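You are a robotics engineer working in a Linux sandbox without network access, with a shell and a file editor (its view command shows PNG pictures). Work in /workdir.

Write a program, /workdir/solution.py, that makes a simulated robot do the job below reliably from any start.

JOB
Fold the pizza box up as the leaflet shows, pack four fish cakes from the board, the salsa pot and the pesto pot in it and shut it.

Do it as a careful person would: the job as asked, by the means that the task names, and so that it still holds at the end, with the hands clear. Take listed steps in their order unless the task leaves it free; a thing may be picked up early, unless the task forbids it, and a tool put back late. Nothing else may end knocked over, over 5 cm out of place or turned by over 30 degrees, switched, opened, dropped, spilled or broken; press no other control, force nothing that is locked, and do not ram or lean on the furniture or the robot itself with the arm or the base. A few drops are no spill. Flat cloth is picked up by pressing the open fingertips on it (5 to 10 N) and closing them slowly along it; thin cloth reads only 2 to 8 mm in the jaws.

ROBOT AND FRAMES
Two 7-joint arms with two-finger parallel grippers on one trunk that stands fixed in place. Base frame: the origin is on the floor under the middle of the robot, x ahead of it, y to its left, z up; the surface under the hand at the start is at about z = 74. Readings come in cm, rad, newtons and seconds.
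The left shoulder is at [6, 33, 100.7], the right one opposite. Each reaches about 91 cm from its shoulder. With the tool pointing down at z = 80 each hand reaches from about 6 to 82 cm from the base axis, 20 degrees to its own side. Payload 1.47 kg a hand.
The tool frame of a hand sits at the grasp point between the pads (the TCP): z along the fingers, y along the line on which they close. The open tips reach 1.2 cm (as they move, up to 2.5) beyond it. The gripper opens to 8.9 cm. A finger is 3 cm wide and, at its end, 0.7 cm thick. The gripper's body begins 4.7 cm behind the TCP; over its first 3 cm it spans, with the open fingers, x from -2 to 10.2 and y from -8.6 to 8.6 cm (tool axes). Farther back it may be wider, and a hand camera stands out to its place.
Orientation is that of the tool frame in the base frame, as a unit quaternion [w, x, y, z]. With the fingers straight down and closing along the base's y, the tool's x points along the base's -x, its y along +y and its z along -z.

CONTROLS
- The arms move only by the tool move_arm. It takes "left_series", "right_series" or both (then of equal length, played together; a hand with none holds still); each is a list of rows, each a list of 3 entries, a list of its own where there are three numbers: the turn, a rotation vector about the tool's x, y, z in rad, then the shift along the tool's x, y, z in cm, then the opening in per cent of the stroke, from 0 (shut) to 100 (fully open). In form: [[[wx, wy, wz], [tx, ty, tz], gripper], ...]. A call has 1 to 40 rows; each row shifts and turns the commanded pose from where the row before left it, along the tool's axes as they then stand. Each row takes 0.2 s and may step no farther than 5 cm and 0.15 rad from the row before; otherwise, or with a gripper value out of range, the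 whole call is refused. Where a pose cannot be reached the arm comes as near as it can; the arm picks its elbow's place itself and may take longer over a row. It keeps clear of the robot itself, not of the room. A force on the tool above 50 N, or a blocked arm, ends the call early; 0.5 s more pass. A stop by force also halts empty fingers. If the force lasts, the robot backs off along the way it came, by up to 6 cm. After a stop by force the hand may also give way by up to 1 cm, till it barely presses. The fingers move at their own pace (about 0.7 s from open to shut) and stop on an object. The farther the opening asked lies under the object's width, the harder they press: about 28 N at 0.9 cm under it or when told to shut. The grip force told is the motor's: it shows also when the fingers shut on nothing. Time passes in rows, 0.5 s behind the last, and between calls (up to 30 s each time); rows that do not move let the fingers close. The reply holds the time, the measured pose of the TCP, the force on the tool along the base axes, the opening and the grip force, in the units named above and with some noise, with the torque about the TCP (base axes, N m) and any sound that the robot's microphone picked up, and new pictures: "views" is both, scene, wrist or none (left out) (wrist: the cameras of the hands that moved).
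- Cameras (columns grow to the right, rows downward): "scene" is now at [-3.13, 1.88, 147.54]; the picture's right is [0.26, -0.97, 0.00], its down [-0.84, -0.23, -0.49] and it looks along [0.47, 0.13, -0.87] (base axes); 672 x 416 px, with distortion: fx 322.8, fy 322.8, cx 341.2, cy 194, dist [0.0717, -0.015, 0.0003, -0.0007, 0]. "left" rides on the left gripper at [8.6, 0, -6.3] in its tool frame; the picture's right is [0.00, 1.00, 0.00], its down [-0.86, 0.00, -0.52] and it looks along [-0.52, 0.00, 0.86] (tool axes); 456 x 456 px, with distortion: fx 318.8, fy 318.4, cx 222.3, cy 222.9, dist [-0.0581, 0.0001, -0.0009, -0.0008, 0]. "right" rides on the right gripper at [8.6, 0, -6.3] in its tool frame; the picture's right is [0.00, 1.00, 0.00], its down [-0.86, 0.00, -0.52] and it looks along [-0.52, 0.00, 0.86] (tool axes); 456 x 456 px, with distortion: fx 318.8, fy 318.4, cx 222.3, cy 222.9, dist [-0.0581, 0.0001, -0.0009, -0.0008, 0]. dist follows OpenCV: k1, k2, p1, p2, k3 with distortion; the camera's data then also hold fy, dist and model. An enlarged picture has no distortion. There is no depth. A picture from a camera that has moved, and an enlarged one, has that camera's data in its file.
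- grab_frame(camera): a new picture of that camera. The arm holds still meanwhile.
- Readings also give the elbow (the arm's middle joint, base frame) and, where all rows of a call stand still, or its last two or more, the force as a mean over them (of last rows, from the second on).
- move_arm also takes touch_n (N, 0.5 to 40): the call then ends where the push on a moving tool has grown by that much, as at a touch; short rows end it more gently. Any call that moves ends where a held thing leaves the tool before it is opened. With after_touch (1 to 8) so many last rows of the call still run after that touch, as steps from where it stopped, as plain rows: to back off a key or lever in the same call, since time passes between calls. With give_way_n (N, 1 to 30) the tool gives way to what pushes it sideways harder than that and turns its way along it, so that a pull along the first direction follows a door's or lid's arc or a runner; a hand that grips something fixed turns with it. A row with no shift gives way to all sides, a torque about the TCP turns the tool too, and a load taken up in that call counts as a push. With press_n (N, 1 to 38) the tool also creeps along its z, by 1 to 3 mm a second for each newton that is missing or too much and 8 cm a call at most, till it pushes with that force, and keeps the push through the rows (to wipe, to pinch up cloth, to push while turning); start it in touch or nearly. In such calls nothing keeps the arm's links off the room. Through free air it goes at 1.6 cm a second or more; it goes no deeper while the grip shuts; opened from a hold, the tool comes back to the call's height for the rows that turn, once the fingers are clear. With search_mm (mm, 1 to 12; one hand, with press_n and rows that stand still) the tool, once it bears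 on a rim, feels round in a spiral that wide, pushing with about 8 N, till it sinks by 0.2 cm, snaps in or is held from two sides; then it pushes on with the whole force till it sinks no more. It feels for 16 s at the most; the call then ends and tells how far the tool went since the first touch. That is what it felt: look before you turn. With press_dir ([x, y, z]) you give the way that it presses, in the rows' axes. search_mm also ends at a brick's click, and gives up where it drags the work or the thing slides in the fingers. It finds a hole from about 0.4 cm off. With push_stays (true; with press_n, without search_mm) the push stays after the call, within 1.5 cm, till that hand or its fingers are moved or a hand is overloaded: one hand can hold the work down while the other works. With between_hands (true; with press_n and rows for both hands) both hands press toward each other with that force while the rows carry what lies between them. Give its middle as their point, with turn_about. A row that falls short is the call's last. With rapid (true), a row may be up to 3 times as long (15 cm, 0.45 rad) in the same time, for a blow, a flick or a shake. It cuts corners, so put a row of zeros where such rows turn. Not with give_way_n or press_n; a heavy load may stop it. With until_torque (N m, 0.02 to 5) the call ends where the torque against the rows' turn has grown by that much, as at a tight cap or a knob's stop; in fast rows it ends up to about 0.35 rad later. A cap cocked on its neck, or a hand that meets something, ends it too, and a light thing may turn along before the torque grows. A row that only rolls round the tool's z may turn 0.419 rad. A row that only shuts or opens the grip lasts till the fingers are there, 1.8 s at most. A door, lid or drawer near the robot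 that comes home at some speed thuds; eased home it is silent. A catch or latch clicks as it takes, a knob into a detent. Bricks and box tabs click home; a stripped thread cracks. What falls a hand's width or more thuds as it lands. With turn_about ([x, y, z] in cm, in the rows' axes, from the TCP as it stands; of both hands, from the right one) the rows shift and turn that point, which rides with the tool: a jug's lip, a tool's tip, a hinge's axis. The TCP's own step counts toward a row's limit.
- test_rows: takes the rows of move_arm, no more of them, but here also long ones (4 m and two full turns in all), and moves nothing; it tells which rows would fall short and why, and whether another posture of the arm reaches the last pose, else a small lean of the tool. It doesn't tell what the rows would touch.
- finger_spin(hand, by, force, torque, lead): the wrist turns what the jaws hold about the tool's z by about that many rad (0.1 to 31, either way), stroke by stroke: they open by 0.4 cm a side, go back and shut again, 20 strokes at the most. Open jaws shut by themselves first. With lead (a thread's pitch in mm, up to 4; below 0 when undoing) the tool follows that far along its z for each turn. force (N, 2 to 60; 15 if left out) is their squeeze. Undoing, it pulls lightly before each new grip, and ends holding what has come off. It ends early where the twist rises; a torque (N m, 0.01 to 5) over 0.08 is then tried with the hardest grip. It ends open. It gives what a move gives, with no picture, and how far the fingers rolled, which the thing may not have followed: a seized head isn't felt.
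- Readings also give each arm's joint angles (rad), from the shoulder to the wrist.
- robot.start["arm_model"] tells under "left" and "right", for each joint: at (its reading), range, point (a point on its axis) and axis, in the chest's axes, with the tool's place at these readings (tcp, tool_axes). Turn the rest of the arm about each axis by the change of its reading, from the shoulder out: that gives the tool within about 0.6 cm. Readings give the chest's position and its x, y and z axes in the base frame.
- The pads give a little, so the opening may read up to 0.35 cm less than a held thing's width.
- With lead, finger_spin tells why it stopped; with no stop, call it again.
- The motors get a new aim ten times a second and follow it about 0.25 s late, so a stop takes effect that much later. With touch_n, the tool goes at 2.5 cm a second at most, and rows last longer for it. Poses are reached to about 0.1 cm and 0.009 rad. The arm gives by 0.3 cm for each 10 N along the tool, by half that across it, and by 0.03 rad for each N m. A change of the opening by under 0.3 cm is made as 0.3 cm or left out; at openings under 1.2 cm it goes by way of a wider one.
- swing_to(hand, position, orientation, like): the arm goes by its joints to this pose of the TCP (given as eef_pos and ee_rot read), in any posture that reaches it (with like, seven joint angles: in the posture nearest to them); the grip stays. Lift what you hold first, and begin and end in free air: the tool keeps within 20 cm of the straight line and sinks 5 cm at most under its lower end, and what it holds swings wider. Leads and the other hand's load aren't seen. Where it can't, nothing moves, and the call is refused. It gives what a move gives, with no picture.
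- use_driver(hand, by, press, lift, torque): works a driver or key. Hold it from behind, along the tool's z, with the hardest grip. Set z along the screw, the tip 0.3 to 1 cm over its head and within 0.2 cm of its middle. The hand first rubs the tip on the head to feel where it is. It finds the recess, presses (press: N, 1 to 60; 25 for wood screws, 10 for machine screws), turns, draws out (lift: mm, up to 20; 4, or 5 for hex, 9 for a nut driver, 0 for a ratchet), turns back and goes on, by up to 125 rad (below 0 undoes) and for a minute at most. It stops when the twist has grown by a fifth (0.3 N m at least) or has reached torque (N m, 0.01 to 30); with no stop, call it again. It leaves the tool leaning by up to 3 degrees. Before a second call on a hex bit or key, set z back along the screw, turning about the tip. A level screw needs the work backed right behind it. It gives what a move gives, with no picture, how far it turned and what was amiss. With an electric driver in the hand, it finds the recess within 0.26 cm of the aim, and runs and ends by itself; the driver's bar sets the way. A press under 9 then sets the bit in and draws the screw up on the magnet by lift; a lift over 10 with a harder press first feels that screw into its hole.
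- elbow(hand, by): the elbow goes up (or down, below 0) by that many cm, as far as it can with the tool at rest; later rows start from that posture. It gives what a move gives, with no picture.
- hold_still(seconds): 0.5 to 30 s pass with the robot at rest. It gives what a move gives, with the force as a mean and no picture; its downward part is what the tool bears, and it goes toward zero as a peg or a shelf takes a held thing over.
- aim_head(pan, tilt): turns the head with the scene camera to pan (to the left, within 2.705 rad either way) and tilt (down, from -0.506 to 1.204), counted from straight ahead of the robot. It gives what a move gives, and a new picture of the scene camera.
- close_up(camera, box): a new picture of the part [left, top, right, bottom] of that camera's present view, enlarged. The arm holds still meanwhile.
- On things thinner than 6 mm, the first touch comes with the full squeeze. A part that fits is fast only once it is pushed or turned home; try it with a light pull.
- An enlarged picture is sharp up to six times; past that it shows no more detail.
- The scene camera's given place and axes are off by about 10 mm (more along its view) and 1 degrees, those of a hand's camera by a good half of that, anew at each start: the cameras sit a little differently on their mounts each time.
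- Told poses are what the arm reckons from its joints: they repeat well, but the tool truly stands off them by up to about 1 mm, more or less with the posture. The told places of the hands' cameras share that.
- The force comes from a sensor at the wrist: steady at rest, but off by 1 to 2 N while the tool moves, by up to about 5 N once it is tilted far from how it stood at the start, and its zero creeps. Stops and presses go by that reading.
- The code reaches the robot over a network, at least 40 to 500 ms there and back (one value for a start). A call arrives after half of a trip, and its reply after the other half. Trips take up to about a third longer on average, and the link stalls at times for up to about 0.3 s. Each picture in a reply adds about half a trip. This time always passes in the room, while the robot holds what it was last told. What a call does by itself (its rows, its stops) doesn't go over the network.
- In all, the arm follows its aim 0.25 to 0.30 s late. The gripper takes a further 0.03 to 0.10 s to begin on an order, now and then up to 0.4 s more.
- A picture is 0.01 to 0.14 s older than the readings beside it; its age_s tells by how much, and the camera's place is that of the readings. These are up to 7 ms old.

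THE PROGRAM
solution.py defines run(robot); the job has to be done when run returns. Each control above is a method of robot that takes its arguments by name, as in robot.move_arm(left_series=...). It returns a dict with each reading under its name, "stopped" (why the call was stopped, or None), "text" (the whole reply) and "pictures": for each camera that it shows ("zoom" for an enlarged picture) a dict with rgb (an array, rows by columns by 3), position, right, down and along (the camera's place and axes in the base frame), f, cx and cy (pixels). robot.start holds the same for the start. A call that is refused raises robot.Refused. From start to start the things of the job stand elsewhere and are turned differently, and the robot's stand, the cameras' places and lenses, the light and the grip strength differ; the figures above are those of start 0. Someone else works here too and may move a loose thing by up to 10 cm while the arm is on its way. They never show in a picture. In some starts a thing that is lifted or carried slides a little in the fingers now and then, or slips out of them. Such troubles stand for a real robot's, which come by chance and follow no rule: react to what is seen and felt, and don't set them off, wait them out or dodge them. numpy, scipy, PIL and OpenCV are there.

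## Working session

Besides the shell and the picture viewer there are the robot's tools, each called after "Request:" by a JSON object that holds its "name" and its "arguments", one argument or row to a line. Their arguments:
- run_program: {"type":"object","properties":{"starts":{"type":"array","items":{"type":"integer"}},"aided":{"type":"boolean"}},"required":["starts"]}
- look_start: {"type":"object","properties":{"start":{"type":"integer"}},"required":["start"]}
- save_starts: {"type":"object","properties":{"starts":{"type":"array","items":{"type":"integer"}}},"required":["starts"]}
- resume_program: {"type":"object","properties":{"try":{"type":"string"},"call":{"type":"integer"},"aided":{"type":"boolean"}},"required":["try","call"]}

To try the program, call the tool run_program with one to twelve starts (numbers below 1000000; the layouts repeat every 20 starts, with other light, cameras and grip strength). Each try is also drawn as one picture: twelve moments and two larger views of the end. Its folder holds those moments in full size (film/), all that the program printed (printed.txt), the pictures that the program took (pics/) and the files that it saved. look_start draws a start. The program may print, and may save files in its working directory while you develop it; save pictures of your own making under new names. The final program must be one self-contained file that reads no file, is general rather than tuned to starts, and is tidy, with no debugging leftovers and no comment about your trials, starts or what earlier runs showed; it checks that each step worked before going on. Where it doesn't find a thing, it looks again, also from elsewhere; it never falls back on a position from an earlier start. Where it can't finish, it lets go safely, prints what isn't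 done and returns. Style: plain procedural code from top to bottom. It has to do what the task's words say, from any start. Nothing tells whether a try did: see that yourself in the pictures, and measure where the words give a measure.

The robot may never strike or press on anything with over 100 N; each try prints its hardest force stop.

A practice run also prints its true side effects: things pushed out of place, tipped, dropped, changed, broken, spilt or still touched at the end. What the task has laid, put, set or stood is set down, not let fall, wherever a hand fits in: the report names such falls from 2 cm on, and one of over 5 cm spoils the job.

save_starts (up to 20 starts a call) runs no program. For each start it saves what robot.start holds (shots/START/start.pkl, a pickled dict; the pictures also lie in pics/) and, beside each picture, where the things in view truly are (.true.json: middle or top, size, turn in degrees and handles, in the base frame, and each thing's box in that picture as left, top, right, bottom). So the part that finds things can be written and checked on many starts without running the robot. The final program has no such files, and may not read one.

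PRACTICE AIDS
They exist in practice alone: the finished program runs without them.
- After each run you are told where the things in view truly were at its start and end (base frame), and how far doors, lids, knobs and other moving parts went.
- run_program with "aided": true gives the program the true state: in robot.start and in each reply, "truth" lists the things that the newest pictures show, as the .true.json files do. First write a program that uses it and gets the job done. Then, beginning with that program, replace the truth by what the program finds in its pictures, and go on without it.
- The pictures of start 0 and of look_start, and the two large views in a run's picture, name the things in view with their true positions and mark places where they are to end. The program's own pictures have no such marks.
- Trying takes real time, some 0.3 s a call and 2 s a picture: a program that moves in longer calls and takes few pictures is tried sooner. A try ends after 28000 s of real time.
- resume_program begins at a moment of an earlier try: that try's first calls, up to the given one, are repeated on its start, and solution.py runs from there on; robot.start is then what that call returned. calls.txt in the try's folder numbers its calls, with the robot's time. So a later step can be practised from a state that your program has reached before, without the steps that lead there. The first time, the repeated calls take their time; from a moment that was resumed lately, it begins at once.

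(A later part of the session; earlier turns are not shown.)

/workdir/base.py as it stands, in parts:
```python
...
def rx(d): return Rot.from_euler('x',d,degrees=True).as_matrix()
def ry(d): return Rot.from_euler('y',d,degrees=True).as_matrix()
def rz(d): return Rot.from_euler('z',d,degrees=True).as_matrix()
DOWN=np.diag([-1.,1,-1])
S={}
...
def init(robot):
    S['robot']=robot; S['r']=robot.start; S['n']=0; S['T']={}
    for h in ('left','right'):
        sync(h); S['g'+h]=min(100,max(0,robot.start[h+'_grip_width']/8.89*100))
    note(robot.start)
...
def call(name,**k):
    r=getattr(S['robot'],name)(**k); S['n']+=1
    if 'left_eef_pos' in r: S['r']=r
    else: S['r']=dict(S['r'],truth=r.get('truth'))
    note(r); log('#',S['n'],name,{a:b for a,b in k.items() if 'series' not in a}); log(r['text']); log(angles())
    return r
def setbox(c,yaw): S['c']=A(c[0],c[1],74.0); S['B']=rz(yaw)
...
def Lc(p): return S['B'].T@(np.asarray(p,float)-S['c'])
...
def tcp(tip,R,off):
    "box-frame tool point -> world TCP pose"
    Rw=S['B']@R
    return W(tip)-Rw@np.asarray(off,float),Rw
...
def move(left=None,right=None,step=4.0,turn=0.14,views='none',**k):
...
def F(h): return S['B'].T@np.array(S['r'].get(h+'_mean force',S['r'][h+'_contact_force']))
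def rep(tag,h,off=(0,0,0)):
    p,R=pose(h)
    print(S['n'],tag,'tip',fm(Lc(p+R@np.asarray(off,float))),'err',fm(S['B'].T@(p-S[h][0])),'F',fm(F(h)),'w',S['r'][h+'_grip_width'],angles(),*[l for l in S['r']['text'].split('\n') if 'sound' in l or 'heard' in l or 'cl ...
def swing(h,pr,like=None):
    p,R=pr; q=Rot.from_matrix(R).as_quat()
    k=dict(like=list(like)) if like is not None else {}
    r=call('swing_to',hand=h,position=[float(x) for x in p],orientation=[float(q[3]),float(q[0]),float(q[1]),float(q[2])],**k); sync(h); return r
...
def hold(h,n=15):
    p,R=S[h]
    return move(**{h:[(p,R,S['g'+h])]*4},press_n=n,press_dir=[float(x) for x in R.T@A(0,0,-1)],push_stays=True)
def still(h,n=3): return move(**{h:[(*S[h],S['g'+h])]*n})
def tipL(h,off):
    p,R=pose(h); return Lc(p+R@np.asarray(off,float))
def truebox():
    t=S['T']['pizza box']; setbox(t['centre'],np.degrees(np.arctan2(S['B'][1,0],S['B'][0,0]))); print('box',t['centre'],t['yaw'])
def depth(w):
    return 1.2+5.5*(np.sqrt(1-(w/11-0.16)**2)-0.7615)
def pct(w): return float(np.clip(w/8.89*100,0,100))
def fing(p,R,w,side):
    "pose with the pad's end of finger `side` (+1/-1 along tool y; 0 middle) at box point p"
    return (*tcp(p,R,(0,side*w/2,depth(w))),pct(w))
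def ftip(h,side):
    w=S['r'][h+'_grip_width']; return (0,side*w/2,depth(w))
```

Request:
{"name": "run_program", "arguments": {
  "starts": [16],
  "aided": true
}}

```text
start 16: the program ran to its end; ended at 124 s after 63 calls; force stops 0; side effects: cake box is still touched; picture: runs/013_start16/film.png
truly, at the start (base frame, cm): pizza box middle [47.1, -7.7, 74.1], turned -177.0 degrees; fish cake middle [57.0, 25.8, 76.2], turned 119.0 degrees; pizza box inside top [47.1, -7.8, 74.3], turned -177.0 degrees; fish cake middle [64.9, 28.6, 76.2], turned 169.0 degrees; fish cake middle [54.1, 34.0, 76.2], turned 19.0 degrees; fish cake middle [62.1, 36.7, 76.2], turned 69.0 degrees; salsa pot middle [59.9, 17.3, 76.5], turned -161.0 degrees; pesto pot middle [67.9, 20.1, 76.5], turned -141.0 degrees; pizza box right side middle [35.1, -8.3, 74.1], turned to 0.0 degrees (shut 90.0, open 0.0); board middle [61.0, 27.0, 74.6], turned -161.0 degrees; pizza box right front ear middle [34.5, 4.0, 74.1], turned to -0.0 degrees (shut 90.0, open 0.0); pizza box front wall middle [46.5, 4.4, 74.1], turned to -0.0 degrees (shut 90.0, open 0.0); pizza box wall top middle [46.4, 7.1, 74.1], turned to -0.0 degrees (shut 90.0, open 0.0); pizza box right back ear middle [35.7, -20.3, 74.1], turned to 0.0 degrees (shut 90.0, open 0.0); pizza box inner wall middle [46.2, 9.8, 74.1], turned to 0.0 degrees (shut 90.0, open 0.0); pizza box back wall middle [47.7, -19.7, 74.1], turned to -0.0 degrees (shut 90.0, open 0.0)
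truly, at the end (base frame, cm): pizza box middle [47.9, -8.1, 74.1], turned -177.0 degrees; fish cake middle [57.0, 25.8, 76.2], turned 119.0 degrees; pizza box inside top [48.0, -8.3, 74.3], turned -177.0 degrees; fish cake middle [64.9, 28.6, 76.2], turned 169.0 degrees; fish cake middle [54.1, 34.0, 76.2], turned 19.0 degrees; fish cake middle [62.1, 36.7, 76.2], turned 69.0 degrees; salsa pot middle [59.9, 17.3, 76.5], turned -161.0 degrees; pesto pot middle [67.9, 20.1, 76.5], turned -141.0 degrees; pizza box right side middle [35.9, -8.7, 74.2], turned to 0.1 degrees (shut 90.0, open 0.0); pizza box left side middle [60.0, -7.4, 74.2], turned to 0.0 degrees (shut 90.0, open 0.0); pizza box front wall middle [47.3, 4.0, 74.2], turned to 0.0 degrees (shut 90.0, open 0.0); pizza box back wall middle [48.6, -20.1, 74.2], turned to 0.0 degrees (shut 90.0, open 0.0); pizza box right back ear middle [36.6, -20.7, 74.2], turned to 0.0 degrees (shut 90.0, open 0.0); pizza box right front ear middle [35.2, 3.5, 74.2], turned to 0.0 degrees (shut 90.0, open 0.0); pizza box wall top middle [47.1, 6.7, 74.2], turned to -0.0 degrees (shut 90.0, open 0.0); pizza box left back ear middle [60.6, -19.4, 74.2], turned to 0.0 degrees (shut 90.0, open 0.0)
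truly, parts that move: pizza box right side turns from 90 (shut) to 0 (open) degrees: 0 at the start, 0 to 0.1 on the way, 0.1 at the end; pizza box right front ear turns from 90 (shut) to 0 (open) degrees: -0 at the start, -0 to -0 on the way, 0 at the end; pizza box front wall turns from 90 (shut) to 0 (open) degrees: -0 at the start, -0 to -0 on the way, 0 at the end; pizza box wall top turns from 90 (shut) to 0 (open) degrees: -0 at the start, -0 to -0 on the way, -0 at the end; pizza box right back ear turns from 90 (shut) to 0 (open) degrees: 0 at the start, 0 to 0 on the way, 0 at the end; pizza box inner wall turns from 90 (shut) to 0 (open) degrees: 0 at the start, 0 to 0 on the way, 0 at the end; pizza box back wall turns from 90 (shut) to 0 (open) degrees: -0 at the start, -0 to -0 on the way, 0 at the end; pizza box right lid wing turns from 90 (shut) to 0 (open) degrees: 0 at the start, 0 to 0 on the way, 0 at the end
0.00 -0.07 -0.11] F [-0.33 0.13 -0.35] w 0.0 
32 push110 tip [-8.94 -0.06 3.62] err [0.07 -0.07 -0.05] F [-0.43 0.22 -0.31] w 0.0 
33  back100 tip [-9.70 -0.00 3.83] err [-0.01 -0.01 0.01] F [-0.28 0.13 -0.44] w 0.0 
34  back90 tip [-10.35 -0.04 3.57] err [0.03 -0.04 0.01] F [-0.50 0.16 -0.34] w 0.0 
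35  back80 tip [-11.05 -0.03 3.48] err [0.03 -0.04 0.01] F [-0.31 0.09 -0.32] w 0.0 
36  back70 tip [-11.69 -0.02 3.31] err [0.05 -0.02 0.04] F [-0.28 0.16 -0.45] w 0.0 
37  back60 tip [-12.38 -0.02 3.01] err [-0.02 -0.03 0.06] F [-0.32 0.09 -0.34] w 0.0 
39 push80 tip [-11.06 -0.02 3.49] err [0.02 -0.03 0.02] F [-0.33 0.27 -0.21] w 0.0 
40 push90 tip [-10.34 0.00 3.58] err [0.05 -0.01 0.02] F [-0.45 0.14 -0.43] w 0.0 
41 push100 tip [-9.68 -0.04 3.85] err [0.01 -0.05 0.03] F [-0.33 0.15 -0.30] w 0.0 
42 push110 tip [-8.99 -0.02 3.69] err [0.02 -0.03 0.02] F [-0.35 0.13 -0.29] w 0.0 
43 push120 tip [-8.30 -0.04 3.41] err [0.07 -0.04 0.01] F [-0.33 0.12 -0.45] w 0.0 
44 push130 tip [-7.75 -0.07 3.03] err [0.03 -0.08 0.01] F [-0.34 0.16 -0.30] w 0.0 
45  back120 tip [-8.30 -0.07 3.36] err [0.07 -0.07 -0.04] F [-0.26 0.13 -0.32] w 0.0 
46  back110 tip [-8.95 -0.04 3.67] err [0.06 -0.04 0.00] F [-0.42 0.16 -0.21] w 0.0 
47  back100 tip [-9.66 -0.04 3.82] err [0.03 -0.05 -0.00] F [-0.41 0.10 -0.34] w 0.0 
48  back90 tip [-10.33 -0.07 3.58] err [0.05 -0.08 0.02] F [-0.29 0.05 -0.18] w 0.0 
49  back80 tip [-11.01 -0.09 3.53] err [0.06 -0.10 0.06] F [-0.36 0.10 -0.26] w 0.0 
51 push100 tip [-9.62 0.01 3.82] err [0.07 0.01 -0.00] F [-0.45 0.17 -0.16] w 0.0 
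52 push110 tip [-8.96 -0.10 3.64] err [0.05 -0.11 -0.03] F [-0.41 0.14 -0.38] w 0.0 
53 push120 tip [-8.30 0.01 3.39] err [0.07 0.01 -0.01] F [-0.42 0.21 -0.19] w 0.0 
54 push130 tip [-7.74 -0.07 3.04] err [0.04 -0.07 0.02] F [-0.42 0.13 -0.31] w 0.0 
55 push140 tip [-7.24 -0.01 2.54] err [0.03 -0.02 -0.00] F [-0.29 0.18 -0.31] w 0.0 
56 push150 tip [-6.80 0.02 1.97] err [0.04 0.01 -0.02] F [-0.46 0.11 -0.21] w 0.0 
57  back140 tip [-7.19 -0.02 2.50] err [0.08 -0.03 -0.04] F [-0.48 0.18 -0.28] w 0.0 
58  back130 tip [-7.72 -0.10 2.98] err [0.06 -0.10 -0.04] F [-0.44 0.01 -0.28] w 0.0 
59  back120 tip [-8.34 -0.02 3.41] err [0.03 -0.03 0.01] F [-0.39 0.09 -0.25] w 0.0 
60  back110 tip [-8.96 -0.02 3.64] err [0.05 -0.03 -0.03] F [-0.50 0.11 -0.32] w 0.0 
61  back100 tip [-9.65 -0.10 3.80] err [0.05 -0.10 -0.02] F [-0.43 0.22 -0.20] w 0.0 
63 wait tip [-11.69 0.02 3.27] err [0.05 0.02 0.00] F [-0.30 0.10 -0.16] w 0.0
```

```bash
cd /workdir; head -16 runs/013_start16/printed.txt
```

```text
5 Lpress tip [1.70 -0.26 0.83] err [0.00 0.00 0.00] F [-5.64 4.71 19.75] w 8.95 
box [47.4, -7.9, 74.1] -177.0
6 Rtouch tip [-15.23 0.25 0.06] err [0.00 0.00 0.00] F [-0.11 -0.19 1.20] w 8.88 
6 L tip [1.42 -0.05 0.82] err [0.01 -0.00 -0.01] F [-7.80 5.92 31.60] w 8.95 
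7 edge tip [-14.09 0.06 0.04] err [-0.67 0.08 -0.04] F [-11.75 -0.19 6.77] w 8.93 
8 arc30 tip [-12.98 0.04 2.24] err [-0.04 0.02 0.02] F [-0.01 0.00 -0.10] w 8.88 
9 arc40 tip [-12.65 0.01 2.70] err [0.00 -0.01 0.01] F [-0.04 -0.02 -0.18] w 8.88 
10 arc50 tip [-12.12 0.00 3.03] err [-0.01 -0.01 0.02] F [-0.07 -0.01 -0.11] w 8.88 
11 arc60 tip [-11.62 -0.01 3.13] err [-0.15 -0.02 -0.03] F [-2.83 -0.49 0.45] w 8.88 
12 arc70 tip [-11.24 0.02 3.09] err [-0.48 0.03 -0.07] F [-9.68 -0.30 1.09] w 8.8 
12 L tip [1.88 -0.14 0.79] err [0.50 -0.08 -0.05] F [1.61 1.85 31.03] w 9.0 
box [47.9, -8.0, 74.1] -177.0
13 free tip [-15.50 -0.01 2.95] err [-0.01 -0.03 -0.03] F [-0.03 0.04 -0.08] w 8.88 
14 free tip [-15.49 -0.02 6.94] err [-0.00 -0.04 -0.04] F [-0.10 0.01 -0.10] w 8.88 
17 push60 tip [-12.35 -0.01 2.87] err [0.02 -0.02 -0.08] F [-0.38 -0.06 -0.28] w 0.0 
18 push70 tip [-11.73 -0.03 3.17] err [0.02 -0.04 -0.10] F [-0.25 -0.02 -0.40] w 0.0 
```

```bash
cd /workdir; cat >> base.py <<'E'
def ang(n): return S['T'][n]['now']
def boxL(): return Lc(S['T']['pizza box']['centre'])
E
cat > e1.py <<'E'
def run(robot):
    init(robot); S['pic']=robot.start['pictures']['scene']
    setbox((47.1,-7.7),3)
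    T=(0,0,1.2)
    RL=ry(25)@rz(180)@DOWN
    RR=ry(-3)@rz(-90)@DOWN
    swing('right',fing((-15,-5,25),RR,8.89,-1)[:2],[0.5,-0.1,0,1.8,0,1.2,-1.0])
    swing('left',tcp((6,5,20),RL,T),[0.8,-0.1,0,1.8,0,1.2,0.8])
    move(right=[fing((-15.0,0,8),RR,8.89,-1)],left=[(*tcp((1.5,0,10),RL,T),100)])
    move(left=[(*tcp((1.5,0,1.1),RL,T),100)])
    hold('left',32); still('right',10); truebox()
    for roll in (0,20,40):
        RR=ry(-3)@rx(roll)@rz(-90)@DOWN
        off=(-1.5 if roll else 0,-4.445,1.2)
        P=lambda x,z:(*tcp((x,0,z),RR,off),100)
        move(right=[P(-15.2,3),P(-15.2,0.8)])
        move(right=[P(-15.2,-1)],step=0.1,touch_n=2)
        z0=tipL('right',off)[2]; print('roll',roll,'z0 %.2f'%z0)
        for N in (3,6,12):
            for sp in (0.08,0.35):
                move(right=[P(-15.2,2),P(-13.5,2),P(-13.5,z0+0.1),P(-13.5,z0+0.1),P(-13.5,z0+0.1),P(-13.5,1),P(-15.2,1)])
                out='N%d sp%.2f a0=%.1f'%(N,sp,ang('right side'))
                for att in range(2):
                    e=boxL()[0]-14.5
                    move(right=[P(e-0.5,1)]+[P(e-0.5,z0-0.03)]*3)
                    x=e+0.1+N*0.075
                    move(right=[P(x,z0-0.03)]*3,step=0.2); f=F('right')
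                    way=[P(x+4.85-np.sqrt(4.85**2-h*h),z0+h) for h in np.arange(sp,1.2,sp)]+[P(x+0.15,z0+1.2)]*3
                    move(right=way); a=ang('right side'); f2=F('right')
                    move(right=[P(x,z0+0.3),P(e-0.7,z0+0.3),P(e-0.7,z0+0.3)],step=0.4)
                    out+=' | F %.1f %.1f -> %.1f deg F %.1f %.1f rest %.1f'%(f[0],f[2],a,f2[0],f2[2],ang('right side'))
                print(out)
E
cat base.py e1.py > solution.py
```

```text
(no output)
```

Request:
{"name": "run_program", "arguments": {
  "starts": [16],
  "aided": true
}}

```text
start 16: the program ran to its end; ended at 384 s after 174 calls; force stops 0; side effects: cake box is still touched; picture: runs/014_start16/film.png
truly, at the start (base frame, cm): pizza box middle [47.1, -7.7, 74.1], turned -177.0 degrees; fish cake middle [57.0, 25.8, 76.2], turned 119.0 degrees; pizza box inside top [47.1, -7.8, 74.3], turned -177.0 degrees; fish cake middle [64.9, 28.6, 76.2], turned 169.0 degrees; fish cake middle [54.1, 34.0, 76.2], turned 19.0 degrees; fish cake middle [62.1, 36.7, 76.2], turned 69.0 degrees; salsa pot middle [59.9, 17.3, 76.5], turned -161.0 degrees; pesto pot middle [67.9, 20.1, 76.5], turned -141.0 degrees; pizza box right side middle [35.1, -8.3, 74.1], turned to 0.0 degrees (shut 90.0, open 0.0); board middle [61.0, 27.0, 74.6], turned -161.0 degrees; pizza box right front ear middle [34.5, 4.0, 74.1], turned to -0.0 degrees (shut 90.0, open 0.0); pizza box front wall middle [46.5, 4.4, 74.1], turned to -0.0 degrees (shut 90.0, open 0.0); pizza box wall top middle [46.4, 7.1, 74.1], turned to -0.0 degrees (shut 90.0, open 0.0); pizza box right back ear middle [35.7, -20.3, 74.1], turned to 0.0 degrees (shut 90.0, open 0.0); pizza box inner wall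 middle [46.2, 9.8, 74.1], turned to 0.0 degrees (shut 90.0, open 0.0); pizza box back wall middle [47.7, -19.7, 74.1], turned to -0.0 degrees (shut 90.0, open 0.0)
truly, at the end (base frame, cm): pizza box middle [48.2, -8.3, 74.1], turned -177.0 degrees; fish cake middle [57.0, 25.8, 76.2], turned 119.0 degrees; pizza box inside top [48.2, -8.5, 74.3], turned -177.0 degrees; fish cake middle [64.9, 28.6, 76.2], turned 169.0 degrees; fish cake middle [54.1, 34.0, 76.2], turned 19.0 degrees; fish cake middle [62.1, 36.7, 76.2], turned 69.0 degrees; salsa pot middle [59.9, 17.3, 76.5], turned -161.0 degrees; pesto pot middle [67.9, 20.1, 76.5], turned -141.0 degrees; pizza box right side middle [36.1, -9.0, 74.2], turned to 0.6 degrees (shut 90.0, open 0.0); pizza box left side middle [60.2, -7.6, 74.2], turned to 0.0 degrees (shut 90.0, open 0.0); pizza box right front ear middle [35.4, 3.2, 74.2], turned to 0.0 degrees (shut 90.0, open 0.0); pizza box front wall middle [47.5, 3.8, 74.2], turned to 0.0 degrees (shut 90.0, open 0.0); pizza box back wall middle [48.9, -20.4, 74.1], turned to 0.0 degrees (shut 90.0, open 0.0); pizza box right back ear middle [36.8, -21.0, 74.2], turned to 0.1 degrees (shut 90.0, open 0.0); pizza box wall top middle [47.3, 6.5, 74.2], turned to -0.0 degrees (shut 90.0, open 0.0); pizza box left back ear middle [60.9, -19.6, 74.2], turned to 0.0 degrees (shut 90.0, open 0.0)
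truly, parts that move: pizza box right side turns from 90 (shut) to 0 (open) degrees: 0 at the start, 0 to 12 on the way, 0.6 at the end; pizza box right front ear turns from 90 (shut) to 0 (open) degrees: -0 at the start, -0 to 0.1 on the way, 0 at the end; pizza box front wall turns from 90 (shut) to 0 (open) degrees: -0 at the start, -0 to -0 on the way, 0 at the end; pizza box wall top turns from 90 (shut) to 0 (open) degrees: -0 at the start, -0 to -0 on the way, -0 at the end; pizza box right back ear turns from 90 (shut) to 0 (open) degrees: 0 at the start, 0 to 0.1 on the way, 0.1 at the end; pizza box inner wall turns from 90 (shut) to 0 (open) degrees: 0 at the start, 0 to 0 on the way, 0 at the end; pizza box back wall turns from 90 (shut) to 0 (open) degrees: -0 at the start, -0 to -0 on the way, 0 at the end; pizza box right lid wing turns from 90 (shut) to 0 (open) degrees: 0 at the start, 0 to 0 on the way, 0 at the end
box [47.3, -7.8, 74.1] -177.0
roll 0 z0 0.06
N3 sp0.08 a0=-0.0 | F -4.5 1.3 -> 0.8 deg F 0.0 -0.2 rest 0.6 | F -4.5 1.7 -> 0.8 deg F -0.2 -0.3 rest 0.4
N3 sp0.35 a0=-0.0 | F -3.0 0.5 -> 0.9 deg F -0.1 -0.2 rest 0.0 | F -2.9 2.1 -> 1.0 deg F -0.1 -0.2 rest 0.7
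N6 sp0.08 a0=-0.0 | F -5.0 1.8 -> 0.4 deg F -0.1 -0.2 rest -0.0 | F -6.6 2.0 -> 0.4 deg F -0.1 -0.2 rest -0.0
N6 sp0.35 a0=-0.0 | F -5.0 2.1 -> 0.5 deg F -0.1 -0.2 rest 0.4 | F -4.9 1.2 -> 0.7 deg F -0.2 -0.1 rest 0.7
N12 sp0.08 a0=-0.0 | F -10.4 3.9 -> 10.6 deg F -8.4 -2.7 rest 1.1 | F -11.9 4.6 -> 11.6 deg F -10.2 -2.6 rest 1.2
N12 sp0.35 a0=-0.0 | F -11.9 4.9 -> 11.9 deg F -10.5 -1.7 rest 1.2 | F -11.6 3.1 -> 12.0 deg F -11.1 -2.4 rest 1.1
roll 20 z0 0.04
N3 sp0.08 a0=1.0 | F -4.0 4.9 -> 0.5 deg F -0.0 -0.1 rest -0.0 | F -3.2 4.7 -> 1.0 deg F 0.0 -0.2 rest -0.0
N3 sp0.35 a0=0.5 | F -3.5 4.8 -> 1.0 deg F 0.0 -0.1 rest -0.0 | F -2.4 4.3 -> 0.8 deg F 0.1 -0.0 rest 0.4
N6 sp0.08 a0=1.4 | F -4.7 5.0 -> 0.2 deg F 0.0 -0.1 rest -0.0 | F -4.8 5.3 -> 0.6 deg F 0.0 0.0 rest -0.0
N6 sp0.35 a0=-0.0 | F -3.8 5.0 -> 0.7 deg F -0.0 -0.0 rest -0.0 | F -3.5 4.3 -> 1.0 deg F -0.0 0.0 rest -0.0
N12 sp0.08 a0=-0.0 | F -9.6 6.3 -> 9.4 deg F -9.2 -2.0 rest 1.4 | F -9.6 8.2 -> 10.0 deg F -8.7 -2.3 rest 1.3
N12 sp0.35 a0=1.3 | F -11.8 10.2 -> 9.7 deg F -10.5 -2.2 rest 1.3 | F -11.1 7.8 -> 10.4 deg F -10.3 -2.3 rest 1.4
roll 40 z0 0.05
N3 sp0.08 a0=1.1 | F -3.9 4.1 -> 0.5 deg F 0.2 0.2 rest -0.0 | F -4.1 5.4 -> 0.7 deg F 0.2 0.2 rest -0.0
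N3 sp0.35 a0=1.2 | F -3.9 6.4 -> 0.6 deg F 0.1 0.1 rest -0.0 | F -4.6 8.4 -> 0.9 deg F 0.1 0.2 rest -0.0
N6 sp0.08 a0=1.2 | F -5.9 8.9 -> 7.9 deg F -5.5 -2.2 rest -0.0 | F -6.0 10.5 -> 6.8 deg F -4.4 -2.0 rest -0.0
N6 sp0.35 a0=-0.0 | F -6.5 11.3 -> 7.2 deg F -4.8 -2.1 rest 0.0 | F -6.8 11.9 -> 6.3 deg F -4.4 -1.9 rest 0.0
N12 sp0.08 a0=0.0 | F -14.1 18.1 -> 5.9 deg F -12.1 -1.1 rest 0.2 | F -12.9 17.5 -> 5.2 deg F -10.2 -1.0 rest 0.3
N12 sp0.35 a0=0.3 | F -14.3 20.8 -> 4.5 deg F -10.9 -1.1 rest 0.4 | F -15.6 21.7 -> 3.7 deg F -11.9 -0.8 rest 0.6
```

```bash
cd /workdir; cat > e1.py <<'E'
def run(robot):
    init(robot); S['pic']=robot.start['pictures']['scene']
    setbox((47.1,-7.7),3)
    T=(0,0,1.2)
    RL=ry(25)@rz(180)@DOWN
    RR=ry(-3)@rx(15)@rz(-90)@DOWN
    swing('right',fing((-15,-5,25),RR,8.89,-1)[:2],[0.5,-0.1,0,1.8,0,1.2,-1.0])
    swing('left',tcp((6,5,20),RL,T),[0.8,-0.1,0,1.8,0,1.2,0.8])
    move(right=[fing((-15.0,0,8),RR,8.89,-1)],left=[(*tcp((1.5,0,10),RL,T),100)])
    move(left=[(*tcp((1.5,0,1.1),RL,T),100)])
    hold('left',32); still('right',4); truebox()
    P=lambda x,z,w=8.89,R=RR:(*tcp((x,0,z),R,(-1.5,-w/2,depth(w))),pct(w))
    off=lambda:(-1.5,)+ftip('right',-1)[1:]
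    move(right=[P(-15.2,3),P(-15.2,0.8)])
    move(right=[P(-15.2,-1)],step=0.1,touch_n=2)
    z0=tipL('right',off())[2]
    for att in range(4):
        e=boxL()[0]-14.5
        move(right=[P(e-0.5,1)]+[P(e-0.5,z0-0.03)]*3)
        x=e+1.1
        move(right=[P(x,z0-0.03)]*3,step=0.2); rep('edge','right',off())
        move(right=[P(x+4.85-np.sqrt(4.85**2-h*h),z0+h) for h in np.arange(0.3,1.6,0.3)]+[P(x+0.24,z0+1.5)]*2); rep('lift','right',off())
        if F('right')[0]<-4: break
        move(right=[P(e-0.7,z0+1.5)])
    e=e+4.85
    def arc(a):
        t=np.radians(a); return P(e-4.85*np.cos(t)+np.interp(a,[0,20,40,90],[1.1,1.1,0.8,0.3]),z0+4.85*np.sin(t)*np.interp(a,[0,20,70],[1,1,0.7]),np.interp(a,[30,80],[8.89,4]))
    for a in (30,40,50,60,70,80):
        move(right=[arc(a-5),arc(a),arc(a),arc(a)]); rep('arc%d'%a,'right',off())
    move(right=[P(-15.5,3.4,8.89)]*3,step=0.5); rep('free','right',off())
    move(right=[P(-15.5,7)])
    R2=ry(-15)@rz(-90)@DOWN
    truebox()
    move(right=[fing((-16.5,0,7),R2,0,0)]*3)
    def push(a,r=4.0):
        t=np.radians(a); return fing((-9.65-r*np.cos(t)-0.15*np.sin(t)-0.6,0,0.15+r*np.sin(t)-0.15*np.cos(t)-(0.3 if a>90 else 0.6)),R2,0,0)
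    TC=(0,0,2.44)
    move(right=[fing((-16,0,2.0),R2,0,0)])
    for top in (100,120,140,160):
        o='top %d:'%top
        for a in range(top-40,top+1,10):
            move(right=[push(a)]*3,step=0.5); o+=' %.0f(%.1f,%.1f)'%(ang('right side'),F('right')[0],F('right')[2])
        o+=' back'
        for a in range(top-15,top-61,-15):
            move(right=[push(a)]*3,step=0.5); o+=' %.0f(%.1f,%.1f)'%(ang('right side'),F('right')[0],F('right')[2])
        print(o)
    move(right=[push(70)]*3,step=0.5); print(ang('right side'))
    call('hold_still',seconds=10); rep('wait','right',TC)
E
cat base.py e1.py > solution.py
```

```text
(no output)
```

Request:
{"name": "run_program", "arguments": {
  "starts": [16],
  "aided": true
}}

```text
start 16: the program ran to its end; ended at 116 s after 63 calls; force stops 0; side effects: cake box is still touched; picture: runs/015_start16/film.png
truly, at the start (base frame, cm): pizza box middle [47.1, -7.7, 74.1], turned -177.0 degrees; fish cake middle [57.0, 25.8, 76.2], turned 119.0 degrees; pizza box inside top [47.1, -7.8, 74.3], turned -177.0 degrees; fish cake middle [64.9, 28.6, 76.2], turned 169.0 degrees; fish cake middle [54.1, 34.0, 76.2], turned 19.0 degrees; fish cake middle [62.1, 36.7, 76.2], turned 69.0 degrees; salsa pot middle [59.9, 17.3, 76.5], turned -161.0 degrees; pesto pot middle [67.9, 20.1, 76.5], turned -141.0 degrees; pizza box right side middle [35.1, -8.3, 74.1], turned to 0.0 degrees (shut 90.0, open 0.0); board middle [61.0, 27.0, 74.6], turned -161.0 degrees; pizza box right front ear middle [34.5, 4.0, 74.1], turned to -0.0 degrees (shut 90.0, open 0.0); pizza box front wall middle [46.5, 4.4, 74.1], turned to -0.0 degrees (shut 90.0, open 0.0); pizza box wall top middle [46.4, 7.1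, 74.1], turned to -0.0 degrees (shut 90.0, open 0.0); pizza box right back ear middle [35.7, -20.3, 74.1], turned to 0.0 degrees (shut 90.0, open 0.0); pizza box inner wall middle [46.2, 9.8, 74.1], turned to 0.0 degrees (shut 90.0, open 0.0); pizza box back wall middle [47.7, -19.7, 74.1], turned to -0.0 degrees (shut 90.0, open 0.0)
truly, at the end (base frame, cm): pizza box middle [48.0, -8.0, 74.1], turned -177.0 degrees; fish cake middle [57.0, 25.8, 76.2], turned 119.0 degrees; pizza box inside top [48.0, -8.2, 74.3], turned -177.0 degrees; fish cake middle [64.9, 28.6, 76.2], turned 169.0 degrees; fish cake middle [54.1, 34.0, 76.2], turned 19.0 degrees; fish cake middle [62.1, 36.7, 76.2], turned 69.0 degrees; salsa pot middle [59.9, 17.3, 76.5], turned -161.0 degrees; pesto pot middle [67.9, 20.1, 76.5], turned -141.0 degrees; pizza box right side middle [36.0, -8.6, 74.3], turned to 4.5 degrees (shut 90.0, open 0.0); pizza box left side middle [60.1, -7.5, 74.2], turned to 0.0 degrees (shut 90.0, open 0.0); pizza box back wall middle [48.6, -20.1, 74.1], turned to 0.0 degrees (shut 90.0, open 0.0); pizza box front wall middle [47.4, 4.0, 74.2], turned to 0.0 degrees (shut 90.0, open 0.0); pizza box right back ear middle [36.6, -20.6, 74.3], turned to 0.0 degrees (shut 90.0, open 0.0); pizza box right front ear middle [35.4, 3.6, 74.3], turned to 0.0 degrees (shut 90.0, open 0.0); pizza box wall top middle [47.3, 6.8, 74.2], turned to -0.0 degrees (shut 90.0, open 0.0); pizza box left back ear middle [60.6, -19.5, 74.2], turned to 0.0 degrees (shut 90.0, open 0.0)
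truly, parts that move: pizza box right side turns from 90 (shut) to 0 (open) degrees: 0 at the start, 0 to 13.8 on the way, 4.5 at the end; pizza box right front ear turns from 90 (shut) to 0 (open) degrees: -0 at the start, -0 to -0 on the way, 0 at the end; pizza box front wall turns from 90 (shut) to 0 (open) degrees: -0 at the start, -0 to 0.1 on the way, 0 at the end; pizza box wall top turns from 90 (shut) to 0 (open) degrees: -0 at the start, -0 to -0 on the way, -0 at the end; pizza box right back ear turns from 90 (shut) to 0 (open) degrees: 0 at the start, 0 to 0 on the way, 0 at the end; pizza box inner wall turns from 90 (shut) to 0 (open) degrees: 0 at the start, 0 to 0 on the way, 0 at the end; pizza box back wall turns from 90 (shut) to 0 (open) degrees: -0 at the start, -0 to -0 on the way, 0 at the end; pizza box right lid wing turns from 90 (shut) to 0 (open) degrees: 0 at the start, 0 to 0 on the way, 0 at the end
box [47.3, -7.8, 74.1] -177.0
10 edge tip [-14.04 -0.09 0.04] err [-0.69 -0.05 -0.12] F [-10.80 -1.55 4.24] w 8.93 
11 lift tip [-13.11 -0.05 1.57] err [-0.05 -0.06 -0.01] F [0.21 -0.00 -0.08] w 8.88 
14 edge tip [-13.80 -0.01 0.07] err [-0.83 0.01 -0.10] F [-12.45 -0.15 4.56] w 8.93 
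15 lift tip [-13.60 -0.03 1.20] err [-0.89 -0.02 -0.46] F [-11.03 -0.54 -2.61] w 8.93 rs=14
16 arc30 tip [-12.44 0.02 2.32] err [-0.03 0.02 -0.04] F [-2.95 -0.27 -0.40] w 8.88 rs=4
17 arc40 tip [-12.11 0.02 2.77] err [-0.06 0.01 -0.04] F [-0.05 -0.07 -0.15] w 7.88 rs=4
18 arc50 tip [-11.56 0.02 3.09] err [-0.01 0.01 -0.02] F [0.03 -0.00 -0.18] w 6.88 rs=4
19 arc60 tip [-11.04 0.04 3.23] err [-0.07 0.03 -0.04] F [0.08 0.14 -0.21] w 5.95 rs=4
20 arc70 tip [-10.40 0.03 3.23] err [-0.11 0.02 -0.04] F [-0.03 0.10 -0.34] w 4.95 rs=4
21 arc80 tip [-9.66 0.01 3.41] err [-0.04 0.01 -0.01] F [-0.10 -0.02 -0.20] w 4.05 rs=4
22 free tip [-15.54 0.02 3.41] err [-0.04 0.02 0.01] F [-0.02 0.02 -0.36] w 8.88 rs=4
box [48.0, -8.0, 74.1] -177.0
top 100: 4(-0.3,-0.4) 4(-0.4,-0.3) 4(-0.3,-0.4) 4(-0.5,-0.4) 4(-0.3,-0.3) back 4(-0.4,-0.3) 4(-0.4,-0.3) 4(-0.3,-0.3) 4(-0.4,-0.4)
top 120: 4(-0.4,-0.4) 4(-0.3,-0.4) 4(-0.3,-0.3) 4(-0.4,-0.4) 4(-0.4,-0.3) back 4(-0.4,-0.3) 4(-0.3,-0.3) 4(-0.4,-0.3) 4(-0.3,-0.2)
top 140: 4(-0.2,-0.3) 4(-0.4,-0.3) 4(-0.4,-0.3) 4(-0.4,-0.3) 4(-0.5,-0.3) back 4(-0.4,-0.3) 4(-0.3,-0.3) 4(-0.5,-0.2) 4(-0.4,-0.2)
top 160: 4(-0.5,-0.4) 4(-0.4,-0.2) 4(-0.4,-0.0) 4(-0.5,-0.3) 4(-0.6,-0.3) back 4(-0.5,-0.3) 4(-0.5,-0.3) 4(-0.5,-0.2) 4(-0.5,-0.1)
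4.5
63 wait tip [-11.72 0.04 3.32] err [0.04 0.04 0.06] F [-0.34 0.15 -0.18] w 0.0 rs=4
```

```bash
cd /workdir; python3 - <<'E'
s=open('e1.py').read()
a=s.index("    for att in range(4):"); b=s.index("    move(right=[P(-15.5,3.4,8.89)]")
s=s[:a]+'''    for att in range(5):
        e=boxL()[0]-14.5
        move(right=[P(e-0.5,1)]+[P(e-0.5,z0-0.03)]*2)
        def arc(a):
            t=np.radians(a); return P(e+4.85-4.85*np.cos(t)+np.interp(a,[0,10,25,45,70],[1.1,1.6,1.6,1.0,0.5]),z0+np.interp(a,[0,12,30,45,70],[-0.03,1.0,2.0,2.5,3.0]),np.interp(a,[30,70],[8.89,5]))
        move(right=[P(e+0.2,z0-0.03),P(e+0.6,z0-0.03),arc(0),arc(0)]+[arc(a) for a in (4,8,12,16,20,25,30,35,40,45,50,55,60,65,70,70,70)]); rep('lift','right',off())
        if F('right')[0]<-2.5: break
        move(right=[P(e-0.7,3)])
    else: return
'''+s[b:]
open('e1.py','w').write(s)
E
cat base.py e1.py > solution.py
```

```text
(no output)
```

Request:
{"name": "run_program", "arguments": {
  "starts": [16],
  "aided": true
}}

```text
start 16: the program ran to its end; ended at 115 s after 58 calls; force stops 1, the hardest at 50 N; side effects: cake box is still touched; picture: runs/016_start16/film.png
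truly, at the start (base frame, cm): pizza box middle [47.1, -7.7, 74.1], turned -177.0 degrees; fish cake middle [57.0, 25.8, 76.2], turned 119.0 degrees; pizza box inside top [47.1, -7.8, 74.3], turned -177.0 degrees; fish cake middle [64.9, 28.6, 76.2], turned 169.0 degrees; fish cake middle [54.1, 34.0, 76.2], turned 19.0 degrees; fish cake middle [62.1, 36.7, 76.2], turned 69.0 degrees; salsa pot middle [59.9, 17.3, 76.5], turned -161.0 degrees; pesto pot middle [67.9, 20.1, 76.5], turned -141.0 degrees; pizza box right side middle [35.1, -8.3, 74.1], turned to 0.0 degrees (shut 90.0, open 0.0); board middle [61.0, 27.0, 74.6], turned -161.0 degrees; pizza box right front ear middle [34.5, 4.0, 74.1], turned to -0.0 degrees (shut 90.0, open 0.0); pizza box front wall middle [46.5, 4.4, 74.1], turned to -0.0 degrees (shut 90.0, open 0.0); pizza box wall top middle [46.4, 7.1, 74.1], turned to -0.0 degrees (shut 90.0, open 0.0); pizza box right back ear middle [35.7, -20.3, 74.1], turned to 0.0 degrees (shut 90.0, open 0.0); pizza box inner wall middle [46.2, 9.8, 74.1], turned to 0.0 degrees (shut 90.0, open 0.0); pizza box back wall middle [47.7, -19.7, 74.1], turned to -0.0 degrees (shut 90.0, open 0.0)
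truly, at the end (base frame, cm): pizza box middle [50.9, -7.8, 74.1], turned -177.0 degrees; fish cake middle [57.9, 26.1, 76.2], turned 122.0 degrees; pizza box inside top [50.9, -8.0, 74.3], turned -177.0 degrees; fish cake middle [65.6, 29.3, 76.2], turned 173.0 degrees; fish cake middle [54.6, 34.1, 76.2], turned 23.0 degrees; fish cake middle [62.4, 37.3, 76.2], turned 73.0 degrees; salsa pot middle [61.3, 17.8, 76.5], turned -158.0 degrees; pesto pot middle [69.1, 21.0, 76.5], turned -138.0 degrees; pizza box right side middle [38.9, -8.5, 74.6], turned to 10.9 degrees (shut 90.0, open 0.0); pizza box back wall middle [51.6, -19.8, 74.1], turned to 0.0 degrees (shut 90.0, open 0.0); pizza box front wall middle [50.2, 4.3, 74.2], turned to 0.2 degrees (shut 90.0, open 0.0); pizza box left side middle [63.0, -7.1, 74.2], turned to 1.3 degrees (shut 90.0, open 0.0); pizza box right back ear middle [39.7, -20.5, 74.6], turned to 0.0 degrees (shut 90.0, open 0.0); pizza box right front ear middle [38.2, 3.7, 74.6], turned to -0.0 degrees (shut 90.0, open 0.0); pizza box wall top middle [50.0, 7.0, 74.2], turned to -0.1 degrees (shut 90.0, open 0.0); pizza box left back ear middle [63.7, -19.1, 74.2], turned to 0.0 degrees (shut 90.0, open 0.0)
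truly, parts that move: pizza box right side turns from 90 (shut) to 0 (open) degrees: 0 at the start, 0 to 31.8 on the way, 10.9 at the end; pizza box right front ear turns from 90 (shut) to 0 (open) degrees: -0 at the start, -0 to -0 on the way, -0 at the end; pizza box front wall turns from 90 (shut) to 0 (open) degrees: -0 at the start, -0 to 0.4 on the way, 0.2 at the end; pizza box wall top turns from 90 (shut) to 0 (open) degrees: -0 at the start, -0.1 to -0 on the way, -0.1 at the end; pizza box right back ear turns from 90 (shut) to 0 (open) degrees: 0 at the start, 0 to 0.1 on the way, 0 at the end; pizza box inner wall turns from 90 (shut) to 0 (open) degrees: 0 at the start, 0 to 0 on the way, 0 at the end; pizza box back wall turns from 90 (shut) to 0 (open) degrees: -0 at the start, -0 to 0.7 on the way, 0 at the end; pizza box right lid wing turns from 90 (shut) to 0 (open) degrees: 0 at the start, 0 to 0 on the way, 0 at the end
box [47.3, -7.8, 74.1] -177.0
10 lift tip [-10.76 -0.09 3.02] err [-0.06 -0.09 -0.06] F [0.08 0.02 -0.09] w 4.95 
STOP 13 stopped in row 17 (left hand): the force on the tool passed its limit at 50 N (the readings are from after the stop); the commanded pose is now the measured one
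13 lift tip [-11.82 0.01 2.09] err [0.00 0.00 0.00] F [0.08 -0.30 -0.20] w 5.95 rs=8
16 lift tip [-9.90 -0.04 2.84] err [-0.52 -0.01 -0.29] F [-5.94 -1.17 -2.81] w 5.08 bw=1 ls=2 rs=32
17 free tip [-15.52 0.00 3.37] err [-0.05 0.01 -0.01] F [0.15 0.01 -0.14] w 8.85 ls=1 rs=11
box [50.9, -7.8, 74.1] -177.0
top 100: 11(-0.5,-0.4) 11(-0.2,-0.3) 11(-0.5,-0.3) 11(-0.4,-0.4) 11(-0.3,-0.3) back 11(-0.3,-0.3) 11(-0.4,-0.3) 11(-0.3,-0.4) 11(-0.4,-0.3)
top 120: 11(-0.3,-0.4) 11(-0.4,-0.4) 11(-0.4,-0.4) 11(-0.3,-0.4) 11(-0.3,-0.4) back 11(-0.3,-0.3) 11(-0.3,-0.3) 11(-0.3,-0.3) 11(-0.2,-0.2)
top 140: 11(-0.4,-0.3) 11(-0.4,-0.2) 11(-0.3,-0.3) 11(-0.3,-0.2) 11(-0.2,-0.3) back 11(-0.4,-0.3) 11(-0.4,-0.2) 11(-0.5,-0.2) 11(-0.4,-0.2)
top 160: 11(-0.4,-0.2) 11(-0.4,-0.3) 11(-0.4,-0.3) 11(-0.3,-0.2) 11(-0.3,-0.2) back 11(-0.4,-0.3) 11(-0.5,-0.2) 11(-0.5,-0.3) 11(-0.4,-0.2)
10.9
58 wait tip [-11.79 0.04 3.30] err [-0.01 0.04 0.04] F [-0.43 0.09 -0.27] w 0.0 ls=1 rs=11
```

View /workdir/runs/016_start16/film.png

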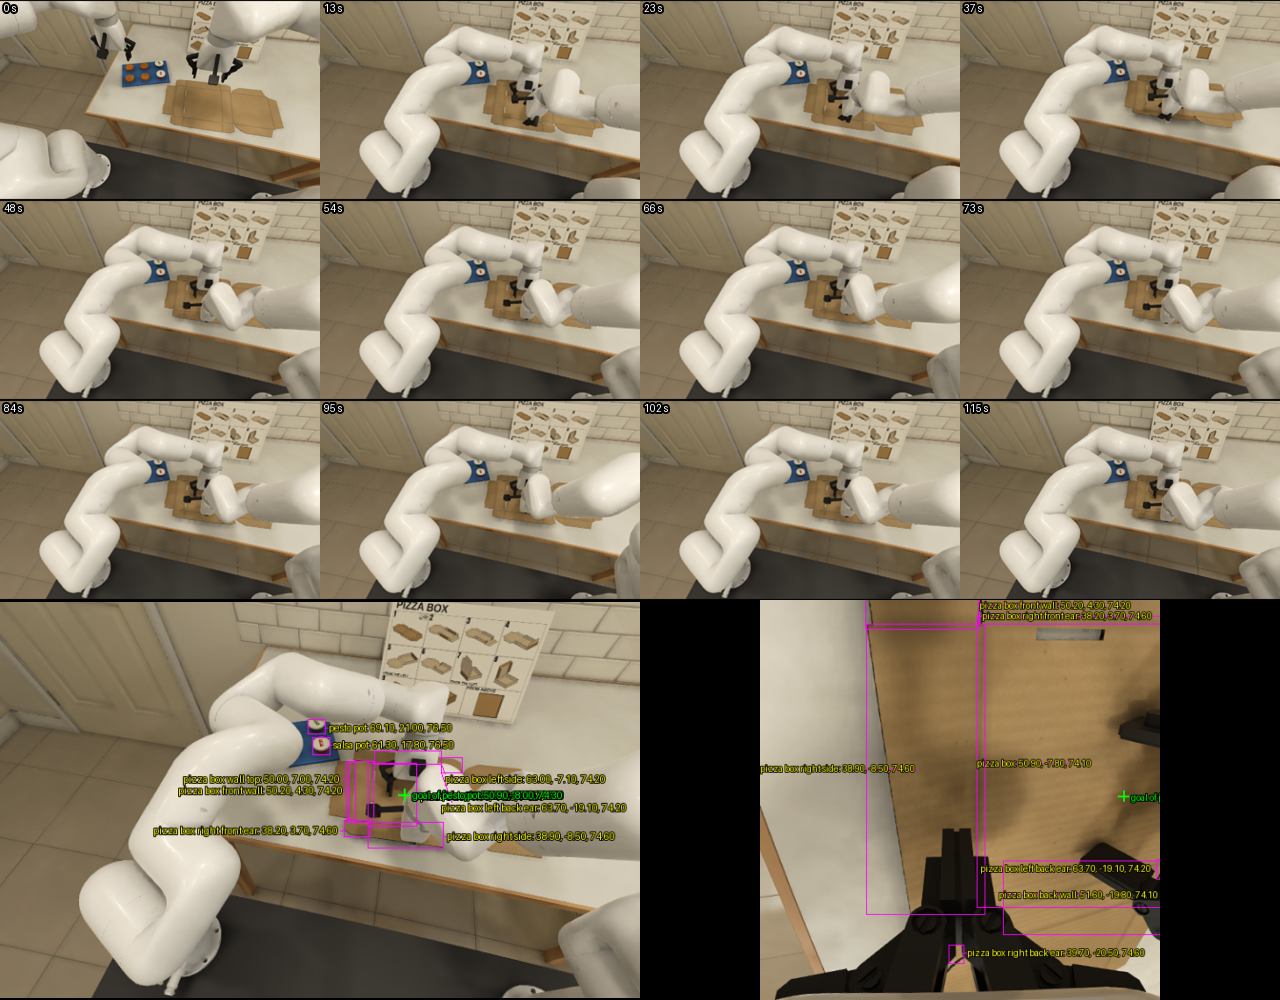

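```bash
cd /workdir; grep -E "^# |left_elbow|left_joint|left_contact|left_eef" runs/016_start16/log.txt | head -90 | paste - - - - - | cut -c1-260
```

```text
# 1 swing_to {'hand': 'right', 'position': [36.77073920159628, -13.559183915560132, 100.39007943954265], 'orientation': [-0.07678304307636727, 0.6797533002085342, 0.7212742059112097, 0.10864315458735964], 'like': [0.5, -0.1, 0, 1.8, 0, 1.2, -1.0]}	left_eef_pos
# 2 swing_to {'hand': 'left', 'position': [53.336544321033806, -2.3662948317447516, 95.08756934444398], 'orientation': [0.005665728585833755, 0.9759614548618303, 0.025556450111561397, -0.21636544548810627], 'like': [0.8, -0.1, 0, 1.8, 0, 1.2, 0.8]}	left_eef_po
# 3 move_arm {}	left_eef_pos: [49.05, -7.66, 85.09]	left_contact_force: [-0.5, -0.3, 0.3]	left_joint angles: [0.478, 0.848, 0.281, 1.155, 0.082, 1.484, 0.731]	left_elbow: [27.81, 20.09, 116.29]
# 4 move_arm {}	left_eef_pos: [49.09, -7.61, 76.2]	left_contact_force: [-0.6, 0.0, 0.0]	left_joint angles: [0.487, 0.962, 0.262, 1.213, 0.072, 1.316, 0.696]	left_elbow: [29.19, 19.18, 113.29]
# 5 move_arm {'press_n': 32, 'press_dir': [0.4226182617406994, -5.175581015019658e-17, 0.9063077870366499], 'push_stays': True}	left_eef_pos: [49.29, -7.92, 75.94]	left_contact_force: [-9.7, 7.1, 30.6]	left_joint angles: [0.496, 0.974, 0.258, 1.199, 0.065, 1.3
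# 6 move_arm {}	left_eef_pos: [49.3, -7.95, 75.93]	left_contact_force: [-9.6, 7.5, 32.4]	left_joint angles: [0.496, 0.974, 0.257, 1.197, 0.063, 1.307, 0.703]	left_elbow: [29.2, 18.91, 112.99]
# 7 move_arm {}	left_eef_pos: [49.31, -7.96, 75.93]	left_contact_force: [-9.6, 7.2, 32.5]	left_joint angles: [0.497, 0.974, 0.257, 1.197, 0.063, 1.307, 0.703]	left_elbow: [29.2, 18.91, 112.99]
# 8 move_arm {'touch_n': 2}	left_eef_pos: [49.32, -7.97, 75.93]	left_contact_force: [-9.1, 6.7, 32.0]	left_joint angles: [0.497, 0.974, 0.257, 1.197, 0.063, 1.307, 0.705]	left_elbow: [29.2, 18.91, 112.99]
# 9 move_arm {}	left_eef_pos: [49.32, -7.96, 75.92]	left_contact_force: [-8.9, 5.9, 31.8]	left_joint angles: [0.497, 0.974, 0.257, 1.197, 0.063, 1.307, 0.705]	left_elbow: [29.2, 18.91, 112.99]
# 10 move_arm {}	left_eef_pos: [50.01, -7.94, 75.81]	left_contact_force: [1.3, 4.1, 30.4]	left_joint angles: [0.494, 0.977, 0.255, 1.192, 0.061, 1.29, 0.698]	left_elbow: [29.31, 19.02, 112.9]
# 11 move_arm {}	left_eef_pos: [50.01, -7.95, 75.81]	left_contact_force: [1.2, 4.0, 30.8]	left_joint angles: [0.494, 0.977, 0.255, 1.192, 0.061, 1.29, 0.698]	left_elbow: [29.31, 19.02, 112.9]
# 12 move_arm {}	left_eef_pos: [50.01, -7.95, 75.8]	left_contact_force: [0.9, 4.2, 31.0]	left_joint angles: [0.494, 0.977, 0.255, 1.192, 0.061, 1.29, 0.698]	left_elbow: [29.31, 19.02, 112.9]
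# 13 move_arm {}	left_eef_pos: [50.34, -8.1, 75.87]	left_contact_force: [-0.6, 0.1, 3.7]	left_joint angles: [0.499, 0.977, 0.25, 1.187, 0.058, 1.285, 0.7]	left_elbow: [29.18, 18.9, 112.9]
# 14 move_arm {}	left_eef_pos: [50.35, -8.12, 75.89]	left_contact_force: [-1.0, -0.1, 4.0]	left_joint angles: [0.497, 0.979, 0.251, 1.187, 0.059, 1.285, 0.698]	left_elbow: [29.2, 18.91, 112.81]
# 15 move_arm {}	left_eef_pos: [50.35, -8.11, 75.89]	left_contact_force: [-1.2, -0.5, 4.0]	left_joint angles: [0.496, 0.977, 0.251, 1.187, 0.059, 1.285, 0.698]	left_elbow: [29.21, 18.88, 112.9]
# 16 move_arm {}	left_eef_pos: [50.78, -8.03, 76.22]	left_contact_force: [3.5, 0.6, 7.3]	left_joint angles: [0.494, 0.974, 0.25, 1.183, 0.058, 1.283, 0.696]	left_elbow: [29.22, 18.98, 113.0]
# 17 move_arm {}	left_eef_pos: [50.45, -8.04, 75.94]	left_contact_force: [1.0, 0.4, 4.8]	left_joint angles: [0.496, 0.977, 0.25, 1.185, 0.058, 1.286, 0.698]	left_elbow: [29.21, 18.91, 112.88]
# 18 move_arm {}	left_eef_pos: [50.41, -8.05, 75.95]	left_contact_force: [0.5, 0.1, 4.9]	left_joint angles: [0.497, 0.977, 0.25, 1.185, 0.058, 1.286, 0.698]	left_elbow: [29.21, 18.91, 112.88]
```

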